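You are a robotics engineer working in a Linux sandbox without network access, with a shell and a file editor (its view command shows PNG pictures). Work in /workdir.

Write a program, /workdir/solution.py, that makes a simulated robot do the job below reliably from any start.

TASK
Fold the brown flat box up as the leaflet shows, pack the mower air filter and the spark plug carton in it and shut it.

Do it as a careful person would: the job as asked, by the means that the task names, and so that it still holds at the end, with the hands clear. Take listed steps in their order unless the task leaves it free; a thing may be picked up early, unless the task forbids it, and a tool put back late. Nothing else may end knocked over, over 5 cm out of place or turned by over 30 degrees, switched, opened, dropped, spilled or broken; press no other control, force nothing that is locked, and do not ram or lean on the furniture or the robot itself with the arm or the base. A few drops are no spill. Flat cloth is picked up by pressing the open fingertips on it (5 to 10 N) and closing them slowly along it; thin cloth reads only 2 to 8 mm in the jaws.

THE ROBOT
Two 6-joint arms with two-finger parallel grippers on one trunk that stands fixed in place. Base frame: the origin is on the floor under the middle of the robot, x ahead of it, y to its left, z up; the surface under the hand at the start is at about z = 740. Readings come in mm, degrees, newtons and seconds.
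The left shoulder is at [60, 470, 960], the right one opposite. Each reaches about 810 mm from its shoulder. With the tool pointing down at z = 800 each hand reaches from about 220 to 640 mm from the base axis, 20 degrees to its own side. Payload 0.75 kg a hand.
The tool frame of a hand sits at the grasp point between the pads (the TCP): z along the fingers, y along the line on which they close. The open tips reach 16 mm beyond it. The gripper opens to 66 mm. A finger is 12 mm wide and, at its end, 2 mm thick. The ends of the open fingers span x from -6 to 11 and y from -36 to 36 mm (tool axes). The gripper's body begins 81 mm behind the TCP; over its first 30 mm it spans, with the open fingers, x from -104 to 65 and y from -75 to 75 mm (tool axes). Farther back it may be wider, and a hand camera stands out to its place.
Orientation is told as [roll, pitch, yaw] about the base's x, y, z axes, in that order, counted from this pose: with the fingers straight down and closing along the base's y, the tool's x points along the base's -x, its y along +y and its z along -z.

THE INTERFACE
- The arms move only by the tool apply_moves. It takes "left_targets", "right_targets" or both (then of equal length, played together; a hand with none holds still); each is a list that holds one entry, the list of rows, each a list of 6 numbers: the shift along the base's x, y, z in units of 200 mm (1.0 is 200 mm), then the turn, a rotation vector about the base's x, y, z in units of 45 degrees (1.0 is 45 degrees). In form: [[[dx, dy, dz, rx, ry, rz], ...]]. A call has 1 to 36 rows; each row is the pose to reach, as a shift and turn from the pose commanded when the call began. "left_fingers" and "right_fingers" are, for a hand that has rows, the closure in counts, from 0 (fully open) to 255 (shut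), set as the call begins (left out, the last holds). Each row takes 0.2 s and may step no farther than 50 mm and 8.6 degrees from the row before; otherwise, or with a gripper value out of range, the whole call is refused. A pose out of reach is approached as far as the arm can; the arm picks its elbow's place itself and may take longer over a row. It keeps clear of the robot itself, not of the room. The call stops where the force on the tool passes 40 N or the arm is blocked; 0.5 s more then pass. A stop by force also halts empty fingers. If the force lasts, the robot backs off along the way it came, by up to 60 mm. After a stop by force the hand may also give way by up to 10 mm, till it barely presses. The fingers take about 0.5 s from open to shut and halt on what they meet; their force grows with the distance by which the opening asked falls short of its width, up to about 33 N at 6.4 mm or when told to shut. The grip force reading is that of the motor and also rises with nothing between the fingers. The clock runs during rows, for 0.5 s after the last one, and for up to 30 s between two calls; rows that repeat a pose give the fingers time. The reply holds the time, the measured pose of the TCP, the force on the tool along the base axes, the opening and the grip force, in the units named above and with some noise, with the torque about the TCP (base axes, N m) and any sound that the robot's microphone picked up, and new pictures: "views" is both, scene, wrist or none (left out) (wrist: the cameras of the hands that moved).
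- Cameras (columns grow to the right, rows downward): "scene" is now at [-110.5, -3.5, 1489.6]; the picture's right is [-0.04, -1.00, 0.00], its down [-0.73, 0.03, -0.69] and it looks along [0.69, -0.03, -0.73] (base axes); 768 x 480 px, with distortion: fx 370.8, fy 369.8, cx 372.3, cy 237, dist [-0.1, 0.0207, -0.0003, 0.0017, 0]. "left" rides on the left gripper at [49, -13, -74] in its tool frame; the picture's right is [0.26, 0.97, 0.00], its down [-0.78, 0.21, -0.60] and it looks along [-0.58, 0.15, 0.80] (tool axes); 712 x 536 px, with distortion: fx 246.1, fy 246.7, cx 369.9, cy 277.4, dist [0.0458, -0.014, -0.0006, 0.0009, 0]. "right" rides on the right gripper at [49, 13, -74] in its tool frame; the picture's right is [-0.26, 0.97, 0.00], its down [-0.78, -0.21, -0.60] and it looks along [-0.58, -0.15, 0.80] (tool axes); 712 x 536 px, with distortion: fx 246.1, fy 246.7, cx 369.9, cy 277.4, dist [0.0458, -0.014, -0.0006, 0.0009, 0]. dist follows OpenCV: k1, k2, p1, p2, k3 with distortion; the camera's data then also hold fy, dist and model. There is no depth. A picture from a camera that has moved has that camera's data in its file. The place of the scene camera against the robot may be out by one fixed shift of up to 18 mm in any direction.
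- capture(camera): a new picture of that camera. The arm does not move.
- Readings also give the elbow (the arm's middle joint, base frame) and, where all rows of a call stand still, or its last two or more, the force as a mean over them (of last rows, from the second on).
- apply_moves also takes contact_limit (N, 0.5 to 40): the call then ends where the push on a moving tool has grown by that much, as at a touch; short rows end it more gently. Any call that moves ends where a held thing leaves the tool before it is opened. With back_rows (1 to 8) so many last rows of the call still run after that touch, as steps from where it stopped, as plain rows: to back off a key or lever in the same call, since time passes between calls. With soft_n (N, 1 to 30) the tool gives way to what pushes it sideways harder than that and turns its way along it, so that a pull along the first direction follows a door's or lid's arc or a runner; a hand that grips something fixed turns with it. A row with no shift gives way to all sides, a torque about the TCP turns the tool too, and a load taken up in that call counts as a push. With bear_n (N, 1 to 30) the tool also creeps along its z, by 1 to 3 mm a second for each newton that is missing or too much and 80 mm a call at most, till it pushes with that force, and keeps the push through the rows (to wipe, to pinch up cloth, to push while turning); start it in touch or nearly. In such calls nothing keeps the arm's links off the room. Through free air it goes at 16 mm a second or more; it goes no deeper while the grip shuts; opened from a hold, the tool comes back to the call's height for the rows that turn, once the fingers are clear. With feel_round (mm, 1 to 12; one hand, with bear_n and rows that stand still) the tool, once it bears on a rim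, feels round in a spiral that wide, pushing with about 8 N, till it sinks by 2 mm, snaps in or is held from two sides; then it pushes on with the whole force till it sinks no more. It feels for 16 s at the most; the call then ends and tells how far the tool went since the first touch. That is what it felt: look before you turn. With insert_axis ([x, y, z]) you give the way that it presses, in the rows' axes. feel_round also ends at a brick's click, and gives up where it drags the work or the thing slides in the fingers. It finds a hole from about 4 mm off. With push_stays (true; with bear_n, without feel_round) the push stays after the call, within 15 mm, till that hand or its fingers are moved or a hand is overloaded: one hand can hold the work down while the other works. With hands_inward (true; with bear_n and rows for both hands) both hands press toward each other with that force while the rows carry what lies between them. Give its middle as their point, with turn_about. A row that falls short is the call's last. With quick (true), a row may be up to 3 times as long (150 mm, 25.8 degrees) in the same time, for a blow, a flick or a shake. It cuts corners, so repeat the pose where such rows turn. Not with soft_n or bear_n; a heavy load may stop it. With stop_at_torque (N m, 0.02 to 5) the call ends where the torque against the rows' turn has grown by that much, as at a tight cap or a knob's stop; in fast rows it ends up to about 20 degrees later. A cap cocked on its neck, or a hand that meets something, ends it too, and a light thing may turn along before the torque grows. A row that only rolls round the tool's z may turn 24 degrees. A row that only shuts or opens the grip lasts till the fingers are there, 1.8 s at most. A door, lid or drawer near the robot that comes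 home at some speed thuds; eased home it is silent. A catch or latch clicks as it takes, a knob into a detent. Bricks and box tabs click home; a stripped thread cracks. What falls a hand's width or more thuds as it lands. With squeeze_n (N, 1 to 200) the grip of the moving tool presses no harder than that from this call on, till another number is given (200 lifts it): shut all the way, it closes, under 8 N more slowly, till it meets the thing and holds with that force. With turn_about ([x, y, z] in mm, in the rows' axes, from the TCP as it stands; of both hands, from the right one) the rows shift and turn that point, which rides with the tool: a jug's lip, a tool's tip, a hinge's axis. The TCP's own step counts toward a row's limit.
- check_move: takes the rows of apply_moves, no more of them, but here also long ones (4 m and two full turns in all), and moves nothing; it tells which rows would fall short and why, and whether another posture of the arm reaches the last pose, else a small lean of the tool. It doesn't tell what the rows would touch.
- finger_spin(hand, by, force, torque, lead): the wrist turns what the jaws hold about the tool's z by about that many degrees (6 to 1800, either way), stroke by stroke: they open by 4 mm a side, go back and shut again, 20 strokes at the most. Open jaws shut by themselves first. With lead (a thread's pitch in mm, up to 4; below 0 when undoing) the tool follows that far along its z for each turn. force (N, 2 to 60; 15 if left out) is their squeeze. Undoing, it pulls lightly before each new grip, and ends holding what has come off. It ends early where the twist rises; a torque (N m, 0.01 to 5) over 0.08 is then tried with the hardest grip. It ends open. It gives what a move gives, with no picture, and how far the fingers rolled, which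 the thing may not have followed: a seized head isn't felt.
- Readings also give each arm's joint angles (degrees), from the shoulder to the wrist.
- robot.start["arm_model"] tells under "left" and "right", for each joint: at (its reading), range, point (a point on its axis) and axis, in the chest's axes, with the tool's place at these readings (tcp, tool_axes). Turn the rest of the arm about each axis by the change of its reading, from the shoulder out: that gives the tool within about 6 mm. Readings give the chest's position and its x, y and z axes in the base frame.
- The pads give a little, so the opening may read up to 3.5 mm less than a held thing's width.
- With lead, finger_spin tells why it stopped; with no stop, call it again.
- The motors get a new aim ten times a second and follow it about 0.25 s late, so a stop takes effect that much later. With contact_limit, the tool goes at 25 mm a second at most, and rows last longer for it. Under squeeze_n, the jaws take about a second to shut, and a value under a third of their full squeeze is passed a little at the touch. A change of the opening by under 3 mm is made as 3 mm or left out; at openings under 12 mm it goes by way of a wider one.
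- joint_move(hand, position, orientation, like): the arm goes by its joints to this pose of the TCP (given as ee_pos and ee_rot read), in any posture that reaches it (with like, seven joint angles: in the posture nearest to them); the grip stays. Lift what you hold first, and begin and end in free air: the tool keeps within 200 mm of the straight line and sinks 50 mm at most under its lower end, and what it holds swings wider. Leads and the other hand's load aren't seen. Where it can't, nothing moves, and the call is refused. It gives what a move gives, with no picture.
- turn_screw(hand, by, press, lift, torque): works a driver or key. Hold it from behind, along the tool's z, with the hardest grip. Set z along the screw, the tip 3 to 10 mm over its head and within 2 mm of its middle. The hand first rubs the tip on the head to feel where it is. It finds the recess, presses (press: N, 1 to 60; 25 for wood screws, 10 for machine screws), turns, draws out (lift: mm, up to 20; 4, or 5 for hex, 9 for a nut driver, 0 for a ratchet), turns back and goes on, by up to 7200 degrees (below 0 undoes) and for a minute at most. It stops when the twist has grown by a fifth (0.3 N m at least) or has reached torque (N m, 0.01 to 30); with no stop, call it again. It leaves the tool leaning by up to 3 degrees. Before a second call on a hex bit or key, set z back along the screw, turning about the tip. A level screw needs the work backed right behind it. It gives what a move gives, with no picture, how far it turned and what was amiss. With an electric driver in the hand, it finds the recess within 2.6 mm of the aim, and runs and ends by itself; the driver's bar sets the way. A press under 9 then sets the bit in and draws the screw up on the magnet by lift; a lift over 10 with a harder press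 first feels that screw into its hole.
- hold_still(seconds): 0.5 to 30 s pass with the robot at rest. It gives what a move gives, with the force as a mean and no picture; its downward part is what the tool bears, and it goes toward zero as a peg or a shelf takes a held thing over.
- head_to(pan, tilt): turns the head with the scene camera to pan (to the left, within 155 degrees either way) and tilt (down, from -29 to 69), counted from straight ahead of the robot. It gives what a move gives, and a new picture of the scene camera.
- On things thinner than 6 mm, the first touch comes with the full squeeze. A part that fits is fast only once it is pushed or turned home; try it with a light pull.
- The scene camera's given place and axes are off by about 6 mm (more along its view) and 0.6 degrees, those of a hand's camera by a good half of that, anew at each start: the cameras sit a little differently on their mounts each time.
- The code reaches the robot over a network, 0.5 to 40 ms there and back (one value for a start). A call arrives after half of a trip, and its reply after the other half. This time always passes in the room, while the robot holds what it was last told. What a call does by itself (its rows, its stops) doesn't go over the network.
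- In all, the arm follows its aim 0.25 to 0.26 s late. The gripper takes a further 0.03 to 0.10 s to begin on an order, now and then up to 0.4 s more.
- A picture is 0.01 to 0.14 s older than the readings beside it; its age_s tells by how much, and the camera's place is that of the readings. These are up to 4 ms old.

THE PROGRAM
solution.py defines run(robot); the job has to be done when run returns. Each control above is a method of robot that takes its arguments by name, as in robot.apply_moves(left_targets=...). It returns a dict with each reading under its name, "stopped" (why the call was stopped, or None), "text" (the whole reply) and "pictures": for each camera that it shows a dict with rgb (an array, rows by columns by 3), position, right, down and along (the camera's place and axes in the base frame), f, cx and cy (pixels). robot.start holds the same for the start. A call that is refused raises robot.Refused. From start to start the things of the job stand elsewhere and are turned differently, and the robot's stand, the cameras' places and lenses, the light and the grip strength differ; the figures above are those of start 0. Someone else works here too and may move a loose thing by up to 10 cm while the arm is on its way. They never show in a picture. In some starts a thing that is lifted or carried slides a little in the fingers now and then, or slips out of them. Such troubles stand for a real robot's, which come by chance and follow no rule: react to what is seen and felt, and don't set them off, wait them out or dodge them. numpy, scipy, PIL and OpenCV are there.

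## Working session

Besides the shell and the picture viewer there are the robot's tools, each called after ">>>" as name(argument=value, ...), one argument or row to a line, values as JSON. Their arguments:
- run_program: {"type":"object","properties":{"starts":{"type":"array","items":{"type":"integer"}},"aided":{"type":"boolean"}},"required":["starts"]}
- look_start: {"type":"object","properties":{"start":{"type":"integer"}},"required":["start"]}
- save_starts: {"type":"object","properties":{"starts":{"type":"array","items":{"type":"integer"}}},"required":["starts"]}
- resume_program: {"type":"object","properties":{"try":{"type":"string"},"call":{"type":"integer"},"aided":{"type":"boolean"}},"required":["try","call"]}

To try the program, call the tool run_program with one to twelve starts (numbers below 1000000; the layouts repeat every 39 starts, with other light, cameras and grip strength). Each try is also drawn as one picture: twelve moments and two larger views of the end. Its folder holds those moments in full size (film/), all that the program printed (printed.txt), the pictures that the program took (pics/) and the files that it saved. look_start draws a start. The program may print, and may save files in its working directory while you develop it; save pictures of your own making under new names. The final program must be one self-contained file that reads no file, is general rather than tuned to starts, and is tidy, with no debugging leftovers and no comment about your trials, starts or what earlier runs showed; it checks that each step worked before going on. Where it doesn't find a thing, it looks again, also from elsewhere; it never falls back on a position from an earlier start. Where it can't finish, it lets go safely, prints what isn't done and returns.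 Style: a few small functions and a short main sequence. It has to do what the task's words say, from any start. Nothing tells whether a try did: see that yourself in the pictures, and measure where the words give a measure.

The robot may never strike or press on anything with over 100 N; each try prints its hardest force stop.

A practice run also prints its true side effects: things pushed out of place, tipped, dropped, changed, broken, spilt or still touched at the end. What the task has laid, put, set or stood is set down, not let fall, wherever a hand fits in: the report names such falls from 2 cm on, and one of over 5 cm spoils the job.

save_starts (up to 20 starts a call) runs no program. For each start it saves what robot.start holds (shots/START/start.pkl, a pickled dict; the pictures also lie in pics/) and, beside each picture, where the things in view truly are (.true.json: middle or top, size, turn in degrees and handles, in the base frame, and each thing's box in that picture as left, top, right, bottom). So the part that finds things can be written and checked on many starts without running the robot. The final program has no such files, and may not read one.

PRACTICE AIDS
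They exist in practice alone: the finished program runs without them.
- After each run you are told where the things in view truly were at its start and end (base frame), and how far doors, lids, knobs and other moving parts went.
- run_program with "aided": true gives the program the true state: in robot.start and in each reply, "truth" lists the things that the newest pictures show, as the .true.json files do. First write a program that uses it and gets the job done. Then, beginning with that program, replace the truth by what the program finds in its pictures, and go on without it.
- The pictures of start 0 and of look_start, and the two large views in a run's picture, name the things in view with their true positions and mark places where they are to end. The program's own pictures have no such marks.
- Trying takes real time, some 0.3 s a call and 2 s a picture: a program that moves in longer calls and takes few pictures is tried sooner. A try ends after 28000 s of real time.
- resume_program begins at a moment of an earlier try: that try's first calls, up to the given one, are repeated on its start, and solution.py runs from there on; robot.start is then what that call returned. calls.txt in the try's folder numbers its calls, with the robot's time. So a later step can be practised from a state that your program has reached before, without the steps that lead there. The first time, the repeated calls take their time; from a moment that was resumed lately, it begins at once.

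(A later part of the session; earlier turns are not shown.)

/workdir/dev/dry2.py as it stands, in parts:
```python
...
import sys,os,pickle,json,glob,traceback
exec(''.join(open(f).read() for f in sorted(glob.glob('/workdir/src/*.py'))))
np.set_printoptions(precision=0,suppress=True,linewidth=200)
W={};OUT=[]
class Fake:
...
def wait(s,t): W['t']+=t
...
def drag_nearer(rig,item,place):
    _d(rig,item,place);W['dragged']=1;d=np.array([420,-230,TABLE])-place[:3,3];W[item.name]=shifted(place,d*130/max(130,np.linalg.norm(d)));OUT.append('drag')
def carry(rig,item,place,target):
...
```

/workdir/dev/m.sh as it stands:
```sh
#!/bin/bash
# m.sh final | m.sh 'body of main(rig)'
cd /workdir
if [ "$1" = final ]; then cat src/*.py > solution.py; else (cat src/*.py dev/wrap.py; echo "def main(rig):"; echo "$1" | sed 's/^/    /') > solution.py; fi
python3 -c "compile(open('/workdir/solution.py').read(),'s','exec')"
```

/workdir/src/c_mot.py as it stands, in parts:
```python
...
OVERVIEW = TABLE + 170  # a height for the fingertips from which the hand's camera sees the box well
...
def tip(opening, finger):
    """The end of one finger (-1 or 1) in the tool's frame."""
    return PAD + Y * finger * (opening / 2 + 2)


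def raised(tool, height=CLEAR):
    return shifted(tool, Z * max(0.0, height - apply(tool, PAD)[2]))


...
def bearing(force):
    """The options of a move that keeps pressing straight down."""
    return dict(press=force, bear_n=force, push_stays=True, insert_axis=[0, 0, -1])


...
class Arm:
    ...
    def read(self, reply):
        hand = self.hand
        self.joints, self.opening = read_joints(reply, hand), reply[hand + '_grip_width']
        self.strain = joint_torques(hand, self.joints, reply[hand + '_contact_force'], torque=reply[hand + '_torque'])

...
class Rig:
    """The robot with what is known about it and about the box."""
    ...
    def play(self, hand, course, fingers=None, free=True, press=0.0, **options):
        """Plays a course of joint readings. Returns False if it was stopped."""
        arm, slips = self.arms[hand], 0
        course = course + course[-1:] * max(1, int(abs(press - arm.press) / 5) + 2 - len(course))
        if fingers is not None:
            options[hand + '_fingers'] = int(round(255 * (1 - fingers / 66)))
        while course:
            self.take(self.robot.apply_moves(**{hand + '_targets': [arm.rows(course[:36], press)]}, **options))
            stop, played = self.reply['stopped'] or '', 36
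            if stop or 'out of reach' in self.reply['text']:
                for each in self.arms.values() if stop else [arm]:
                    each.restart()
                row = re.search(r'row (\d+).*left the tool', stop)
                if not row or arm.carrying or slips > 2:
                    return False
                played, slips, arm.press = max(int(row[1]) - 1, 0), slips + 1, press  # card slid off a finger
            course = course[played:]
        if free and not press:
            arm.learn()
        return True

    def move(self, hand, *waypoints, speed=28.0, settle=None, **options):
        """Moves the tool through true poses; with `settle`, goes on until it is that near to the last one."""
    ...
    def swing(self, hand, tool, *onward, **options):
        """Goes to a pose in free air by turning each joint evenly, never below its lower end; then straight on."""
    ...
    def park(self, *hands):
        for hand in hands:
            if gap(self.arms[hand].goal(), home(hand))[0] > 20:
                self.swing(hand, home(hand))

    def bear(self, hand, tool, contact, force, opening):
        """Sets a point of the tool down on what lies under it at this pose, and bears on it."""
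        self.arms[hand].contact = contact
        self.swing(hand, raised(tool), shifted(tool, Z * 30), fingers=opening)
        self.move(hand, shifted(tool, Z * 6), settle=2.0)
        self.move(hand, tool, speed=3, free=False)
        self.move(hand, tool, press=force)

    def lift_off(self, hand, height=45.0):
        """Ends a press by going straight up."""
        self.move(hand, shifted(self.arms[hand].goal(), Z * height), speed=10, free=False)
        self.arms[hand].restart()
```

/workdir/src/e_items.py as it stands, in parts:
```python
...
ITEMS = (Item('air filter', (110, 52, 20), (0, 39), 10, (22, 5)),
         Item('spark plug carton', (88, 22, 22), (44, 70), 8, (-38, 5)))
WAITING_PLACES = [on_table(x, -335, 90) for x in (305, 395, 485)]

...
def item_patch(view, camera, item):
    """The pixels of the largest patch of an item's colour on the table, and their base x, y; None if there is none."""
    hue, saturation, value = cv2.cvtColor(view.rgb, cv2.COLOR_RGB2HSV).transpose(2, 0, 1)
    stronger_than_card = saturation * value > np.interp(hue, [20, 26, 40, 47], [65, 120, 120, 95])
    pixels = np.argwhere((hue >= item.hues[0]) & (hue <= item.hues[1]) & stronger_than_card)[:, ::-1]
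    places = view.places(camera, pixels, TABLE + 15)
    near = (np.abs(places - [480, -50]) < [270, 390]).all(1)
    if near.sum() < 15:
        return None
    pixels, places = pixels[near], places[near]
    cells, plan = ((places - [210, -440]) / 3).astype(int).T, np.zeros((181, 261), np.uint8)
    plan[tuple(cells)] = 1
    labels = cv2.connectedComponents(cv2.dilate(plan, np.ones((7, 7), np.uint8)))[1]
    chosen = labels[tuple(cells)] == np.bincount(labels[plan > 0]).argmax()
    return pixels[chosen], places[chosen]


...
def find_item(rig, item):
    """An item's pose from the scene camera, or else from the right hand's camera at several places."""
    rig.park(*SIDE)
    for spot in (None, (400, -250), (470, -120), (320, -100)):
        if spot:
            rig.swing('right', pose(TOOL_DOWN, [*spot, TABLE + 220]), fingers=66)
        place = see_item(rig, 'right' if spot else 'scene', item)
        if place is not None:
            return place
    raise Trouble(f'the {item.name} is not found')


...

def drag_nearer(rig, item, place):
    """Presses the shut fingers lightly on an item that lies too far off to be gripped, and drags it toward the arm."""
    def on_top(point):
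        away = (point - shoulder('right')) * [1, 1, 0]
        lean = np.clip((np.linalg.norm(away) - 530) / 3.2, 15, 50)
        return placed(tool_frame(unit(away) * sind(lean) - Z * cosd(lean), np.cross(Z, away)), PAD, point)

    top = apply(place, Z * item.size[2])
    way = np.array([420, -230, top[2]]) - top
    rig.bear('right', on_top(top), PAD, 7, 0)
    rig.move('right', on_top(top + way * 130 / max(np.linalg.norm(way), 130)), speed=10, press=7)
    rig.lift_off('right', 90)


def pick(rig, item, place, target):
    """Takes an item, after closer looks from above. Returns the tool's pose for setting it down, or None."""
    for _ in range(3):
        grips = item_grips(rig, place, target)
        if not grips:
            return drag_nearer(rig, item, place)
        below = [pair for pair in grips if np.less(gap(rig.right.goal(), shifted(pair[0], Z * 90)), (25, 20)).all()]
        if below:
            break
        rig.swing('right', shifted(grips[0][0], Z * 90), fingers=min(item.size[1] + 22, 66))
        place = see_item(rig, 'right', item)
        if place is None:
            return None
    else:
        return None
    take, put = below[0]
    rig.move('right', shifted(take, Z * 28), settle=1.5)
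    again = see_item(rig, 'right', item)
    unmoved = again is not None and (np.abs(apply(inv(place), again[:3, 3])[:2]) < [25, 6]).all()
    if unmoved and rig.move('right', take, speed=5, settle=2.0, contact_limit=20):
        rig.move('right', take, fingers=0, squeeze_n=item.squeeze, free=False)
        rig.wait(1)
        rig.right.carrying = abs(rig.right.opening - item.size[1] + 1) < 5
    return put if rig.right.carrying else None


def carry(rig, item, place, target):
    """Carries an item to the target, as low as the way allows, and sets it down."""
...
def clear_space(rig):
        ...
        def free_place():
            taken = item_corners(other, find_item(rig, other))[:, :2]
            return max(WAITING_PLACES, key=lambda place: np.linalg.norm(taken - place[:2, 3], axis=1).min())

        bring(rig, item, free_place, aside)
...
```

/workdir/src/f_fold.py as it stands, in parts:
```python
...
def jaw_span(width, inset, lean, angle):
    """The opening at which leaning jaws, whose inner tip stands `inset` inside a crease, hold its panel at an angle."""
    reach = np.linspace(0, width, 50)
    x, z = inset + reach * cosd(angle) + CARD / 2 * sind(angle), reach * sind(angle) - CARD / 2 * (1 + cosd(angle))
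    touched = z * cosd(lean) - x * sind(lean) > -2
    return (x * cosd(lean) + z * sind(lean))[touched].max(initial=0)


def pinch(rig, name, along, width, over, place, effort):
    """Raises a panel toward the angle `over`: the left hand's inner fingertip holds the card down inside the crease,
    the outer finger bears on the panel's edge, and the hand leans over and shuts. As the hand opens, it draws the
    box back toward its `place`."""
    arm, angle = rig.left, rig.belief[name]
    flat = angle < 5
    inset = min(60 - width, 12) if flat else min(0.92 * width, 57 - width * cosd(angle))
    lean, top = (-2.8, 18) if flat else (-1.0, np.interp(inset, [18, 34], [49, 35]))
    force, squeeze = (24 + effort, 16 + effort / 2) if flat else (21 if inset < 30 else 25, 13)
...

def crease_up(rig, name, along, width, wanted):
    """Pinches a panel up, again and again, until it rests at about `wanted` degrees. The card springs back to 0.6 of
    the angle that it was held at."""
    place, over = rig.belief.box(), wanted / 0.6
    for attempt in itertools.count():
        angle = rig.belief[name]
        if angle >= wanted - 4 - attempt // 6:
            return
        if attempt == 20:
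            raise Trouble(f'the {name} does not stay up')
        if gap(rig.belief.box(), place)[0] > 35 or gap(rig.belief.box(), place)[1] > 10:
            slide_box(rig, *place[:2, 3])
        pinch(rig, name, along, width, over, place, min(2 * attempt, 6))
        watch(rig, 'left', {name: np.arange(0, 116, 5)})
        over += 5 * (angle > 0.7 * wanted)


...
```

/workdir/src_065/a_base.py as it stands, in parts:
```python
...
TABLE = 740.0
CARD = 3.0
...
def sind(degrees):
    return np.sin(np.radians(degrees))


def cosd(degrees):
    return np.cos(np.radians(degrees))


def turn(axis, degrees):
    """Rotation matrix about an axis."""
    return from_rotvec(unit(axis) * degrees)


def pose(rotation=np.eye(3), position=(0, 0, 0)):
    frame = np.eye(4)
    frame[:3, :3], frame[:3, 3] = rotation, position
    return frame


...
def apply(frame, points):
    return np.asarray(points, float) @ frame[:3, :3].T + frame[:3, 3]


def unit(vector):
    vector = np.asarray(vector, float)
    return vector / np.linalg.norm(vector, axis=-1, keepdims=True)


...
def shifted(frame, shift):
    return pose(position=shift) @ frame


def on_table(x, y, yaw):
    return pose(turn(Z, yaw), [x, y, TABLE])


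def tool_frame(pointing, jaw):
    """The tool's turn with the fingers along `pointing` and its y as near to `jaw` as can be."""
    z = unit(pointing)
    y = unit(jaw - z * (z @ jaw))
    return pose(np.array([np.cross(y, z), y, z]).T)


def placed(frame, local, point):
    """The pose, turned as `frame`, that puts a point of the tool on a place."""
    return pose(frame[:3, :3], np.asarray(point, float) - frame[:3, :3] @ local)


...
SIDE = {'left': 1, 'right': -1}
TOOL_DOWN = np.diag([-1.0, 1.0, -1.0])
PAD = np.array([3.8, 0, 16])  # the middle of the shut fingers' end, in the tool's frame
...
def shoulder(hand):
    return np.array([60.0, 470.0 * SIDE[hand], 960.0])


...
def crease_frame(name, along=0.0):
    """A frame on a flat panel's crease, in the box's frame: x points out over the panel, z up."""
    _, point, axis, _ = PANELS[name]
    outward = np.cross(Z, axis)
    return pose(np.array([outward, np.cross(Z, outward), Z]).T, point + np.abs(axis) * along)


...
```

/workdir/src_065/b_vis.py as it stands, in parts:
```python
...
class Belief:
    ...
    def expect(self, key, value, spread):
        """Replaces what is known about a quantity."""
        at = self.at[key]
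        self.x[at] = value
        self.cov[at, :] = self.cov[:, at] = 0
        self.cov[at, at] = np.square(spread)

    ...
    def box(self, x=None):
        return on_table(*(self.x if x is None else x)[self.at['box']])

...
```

```bash
cd /workdir && python3 - <<'E'
def sub(p,a,b):
    p='/workdir/src/'+p+'.py';s=open(p).read();assert s.count(a)==1,(p,a,s.count(a));open(p,'w').write(s.replace(a,b))
s=open('/workdir/src/f_fold.py').read()
a,b=s.index('def pinch('),s.index('def crease_up(')
s=s[:a]+'''def pinch(rig, name, along, width, over, place, extra):
    """Raises a panel toward the angle `over`: the left hand's inner fingertip holds the card down inside the crease,
    the outer finger bears on the panel's edge, and the hand leans over and shuts. A low panel is lifted by friction
    alone, so it gets `extra` force at first. As the hand opens, it draws the box back toward its `place`."""
    arm, angle = rig.left, max(rig.belief[name], 0)
    flat, low = angle < 5, angle < 18
    inset = min(60 - width, 12) if flat else min(0.92 * width, 57 - width * cosd(angle))
    lean, top = (-2.8, 18) if flat else (-1.0, np.interp(inset, [18, 34], [49, 35]))
    force, extra = 24 if flat or inset > 30 else 21, extra * low
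    squeeze = (16 if flat else 13) + extra / 2
    crease, flip = rig.belief.box() @ crease_frame(name, along), np.sign(crease_frame(name)[:2, 0].sum())
    drift = np.clip(place[:3, 3] - rig.belief.box()[:3, 3], -25, 25)

    def standing(lean, opening):
        arm.contact = tip(opening, -flip)
        return crease @ placed(tool_frame([sind(lean), 0, -cosd(lean)], flip * X), arm.contact, [-inset - 2, 0, CARD / 2])

    span = jaw_span(width, inset, lean, angle)
    rig.bear('left', standing(lean, min(span + 9, 66)), arm.contact, force + extra, min(span + 9, 66))
    rig.move('left', standing(lean, span), fingers=span - 6, squeeze_n=squeeze, speed=3, **bearing(force + extra))
    last = jaw_span(width, inset, top, min(over, 124 if inset < 30 else 180)) - 2
    for step in range(9):
        before, upright = arm.opening, lean < top
        lean = min(lean + (21 if flat else 12.5), top)
        opening = max(before - 10, last, jaw_span(width, inset, lean, 85 + lean) if upright else 0)
        if not rig.move('left', standing(lean, (before + opening) / 2), fingers=opening,
                        squeeze_n=squeeze if upright else 20, speed=8, **bearing(force + extra * (step == 0))):
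            force = max(force - 4, 15)
        elif low and (lean == top or arm.opening < opening):
            break
        elif lean == top and (arm.opening < last + 3 or (arm.opening > before - 2 and not upright)):
            break
    rig.wait(12 if arm.opening < 0.5 * width else 3)
    rig.move('left', standing(lean, arm.opening), **bearing(7))
    for share in (0.33, 0.67, 1.0)[0 if arm.opening < 35 else 2 if lean < 20 else 1:]:
        opening = arm.opening + (66 - arm.opening) * share
        rig.move('left', shifted(standing(lean + (15 - lean) * share, opening), drift * share), fingers=opening,
                 speed=10, **bearing(7))
    rig.belief.expect('box', rig.belief['box'] + drift - crease[:3, 0] * 10, [3, 3, 1])
    rig.lift_off('left', 20)
    upright = shifted(standing(0, 66), drift)
    rig.move('left', raised(upright), raised(shifted(upright, crease[:3, 0] * (inset - 60)), OVERVIEW))


'''+s[b:]
open('/workdir/src/f_fold.py','w').write(s)
sub('c_mot',"int(round(255 * (1 - fingers / 66)))","int(round(np.interp(fingers, [0, 66], [255, 0])))")
sub('e_items',"for x in (305, 395, 485)]","for x in (485, 375, 295)]")
sub('e_items',"""            return max(WAITING_PLACES, key=lambda place: np.linalg.norm(taken - place[:2, 3], axis=1).min())
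""","""            return max(WAITING_PLACES, key=lambda place: min(95, *np.linalg.norm(taken - place[:2, 3], axis=1)))
""")
sub('e_items',"""    near = (np.abs(places - [480, -50]) < [270, 390]).all(1)
""","""    near = ((places > [180, -440]) & (places < [750, 340])).all(1)
""")
sub('e_items',"((places - [210, -440]) / 3).astype(int).T, np.zeros((181, 261), np.uint8)","((places - [180, -440]) / 3).astype(int).T, np.zeros((191, 261), np.uint8)")
sub('e_items','''    for spot in (None, (400, -250), (470, -120), (320, -100)):
        if spot:
            rig.swing('right', pose(TOOL_DOWN, [*spot, TABLE + 220]), fingers=66)
''','''    for spot in (None, (300, -300, 30), (300, -120, 30), (400, -250, 0), (470, -120, 0)):
        if spot:
            rig.swing('right', pose(turn(Y, spot[2]) @ TOOL_DOWN, [*spot[:2], TABLE + 220]), fingers=66)
''')
s=open('/workdir/src/e_items.py').read()
a,b=s.index('def drag_nearer('),s.index('def pick(')
s=s[:a]+'''def drag_into_reach(rig, item, place):
    """Presses the shut fingers lightly on an item that lies too far off, or too near the trunk, to be gripped,
    and drags it."""
    top = apply(place, Z * item.size[2])

    def on_top(point):
        away = (point - shoulder('right')) * [1, 1, 0]
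        lean = np.clip((np.linalg.norm(away) - 530) / 3.2, 15, 50)
        frame = tool_frame(unit(away) * sind(lean) - Z * cosd(lean), np.cross(Z, away))
        return placed(frame if top[0] > 330 else pose(turn(Y, 30) @ TOOL_DOWN), PAD, point)

    way = np.array([400, -230, top[2]]) - top
    rig.bear('right', on_top(top), PAD, 7, 0)
    rig.move('right', on_top(top + way * 130 / max(np.linalg.norm(way), 130)), speed=10, press=7)
    rig.lift_off('right', 90)


'''+s[b:]
open('/workdir/src/e_items.py','w').write(s.replace('drag_nearer','drag_into_reach'))
E
sed -i 's/drag_nearer/drag_into_reach/g;s/\[420,-230/[400,-230/' dev/dry2.py
cat > tmp/q.py <<'E'
import sys;sys.argv=['x','0']
src=open('/workdir/dev/dry2.py').read().split('for n in map(int')[0];exec(src)
print((turn(Y,30)@TOOL_DOWN)[:,2])
import collections
res=collections.Counter()
for it in ITEMS:
  for x in range(200,620,40):
    row=[]
    for y in range(-440,-100,60):
      cell=''
      for yaw in (0,45,90,135):
        rig=Rig(Fake(0));W['t']=0;W['w']=2;OUT.clear();rig.belief.expect('box',[368,38,0],1)
        for k in ITEMS: W[k.name]=on_table(900,900,0)
        W[it.name]=on_table(x,y,yaw);rig.park(*SIDE)
        tgt=rig.belief.box()@pose(turn(Z,90),[*it.slot,CARD])
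        try:
            for k in range(3):
                carry(rig,it,W[it.name],tgt);rig.park(*SIDE)
                if not W['dragged']: break
            bad=[o for o in OUT if o[1]!='[' and o!='drag']
            cell+='T' if bad else str(k)
            if bad: res[bad[0].split()[0]+bad[0].split()[-1]]+=1
        except Trouble as e: cell+='X';res[str(e)[:30]]+=1
      row.append(cell)
    print(it.name[0],x,*row)
print(res)
E
python3 tmp/q.py
```

```text
[-0.  0. -1.]
a 200 1111 1111 1111 1111 1111 1111
a 240 0010 0010 0010 0010 0010 0010
a 280 0000 0000 0000 0000 0000 0000
a 320 0000 0000 0000 0000 0000 0000
a 360 0000 0000 0000 0000 0000 0000
a 400 0000 0000 0000 0000 0000 0000
a 440 0000 0000 0000 0000 0000 0000
a 480 0000 0000 0000 0000 0000 0000
a 520 0000 0000 0000 0000 0000 0000
a 560 0000 0000 0000 0000 0000 0001
a 600 0000 0000 0000 0000 0011 0011
s 200 1111 1111 1111 1111 1111 1111
s 240 0010 0010 0010 0010 0010 0010
s 280 0000 0000 0000 0000 0000 0000
s 320 0000 0000 0000 0000 0000 0000
s 360 0000 0000 0000 0000 0000 0000
s 400 0000 0000 0000 0000 0000 0000
s 440 0000 0000 0000 0000 0000 0000
s 480 0000 0000 0000 0000 0000 0000
s 520 0000 0000 0000 0000 0000 0000
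s 560 0000 0000 0000 0000 0000 0001
s 600 0000 0000 0000 0000 0011 0011
Counter()
```

```bash
cd /workdir && python3 dev/dry2.py 0 1 2 7 29 && dev/m.sh 'steps(rig,survey)'
```

```text
(no output)
```

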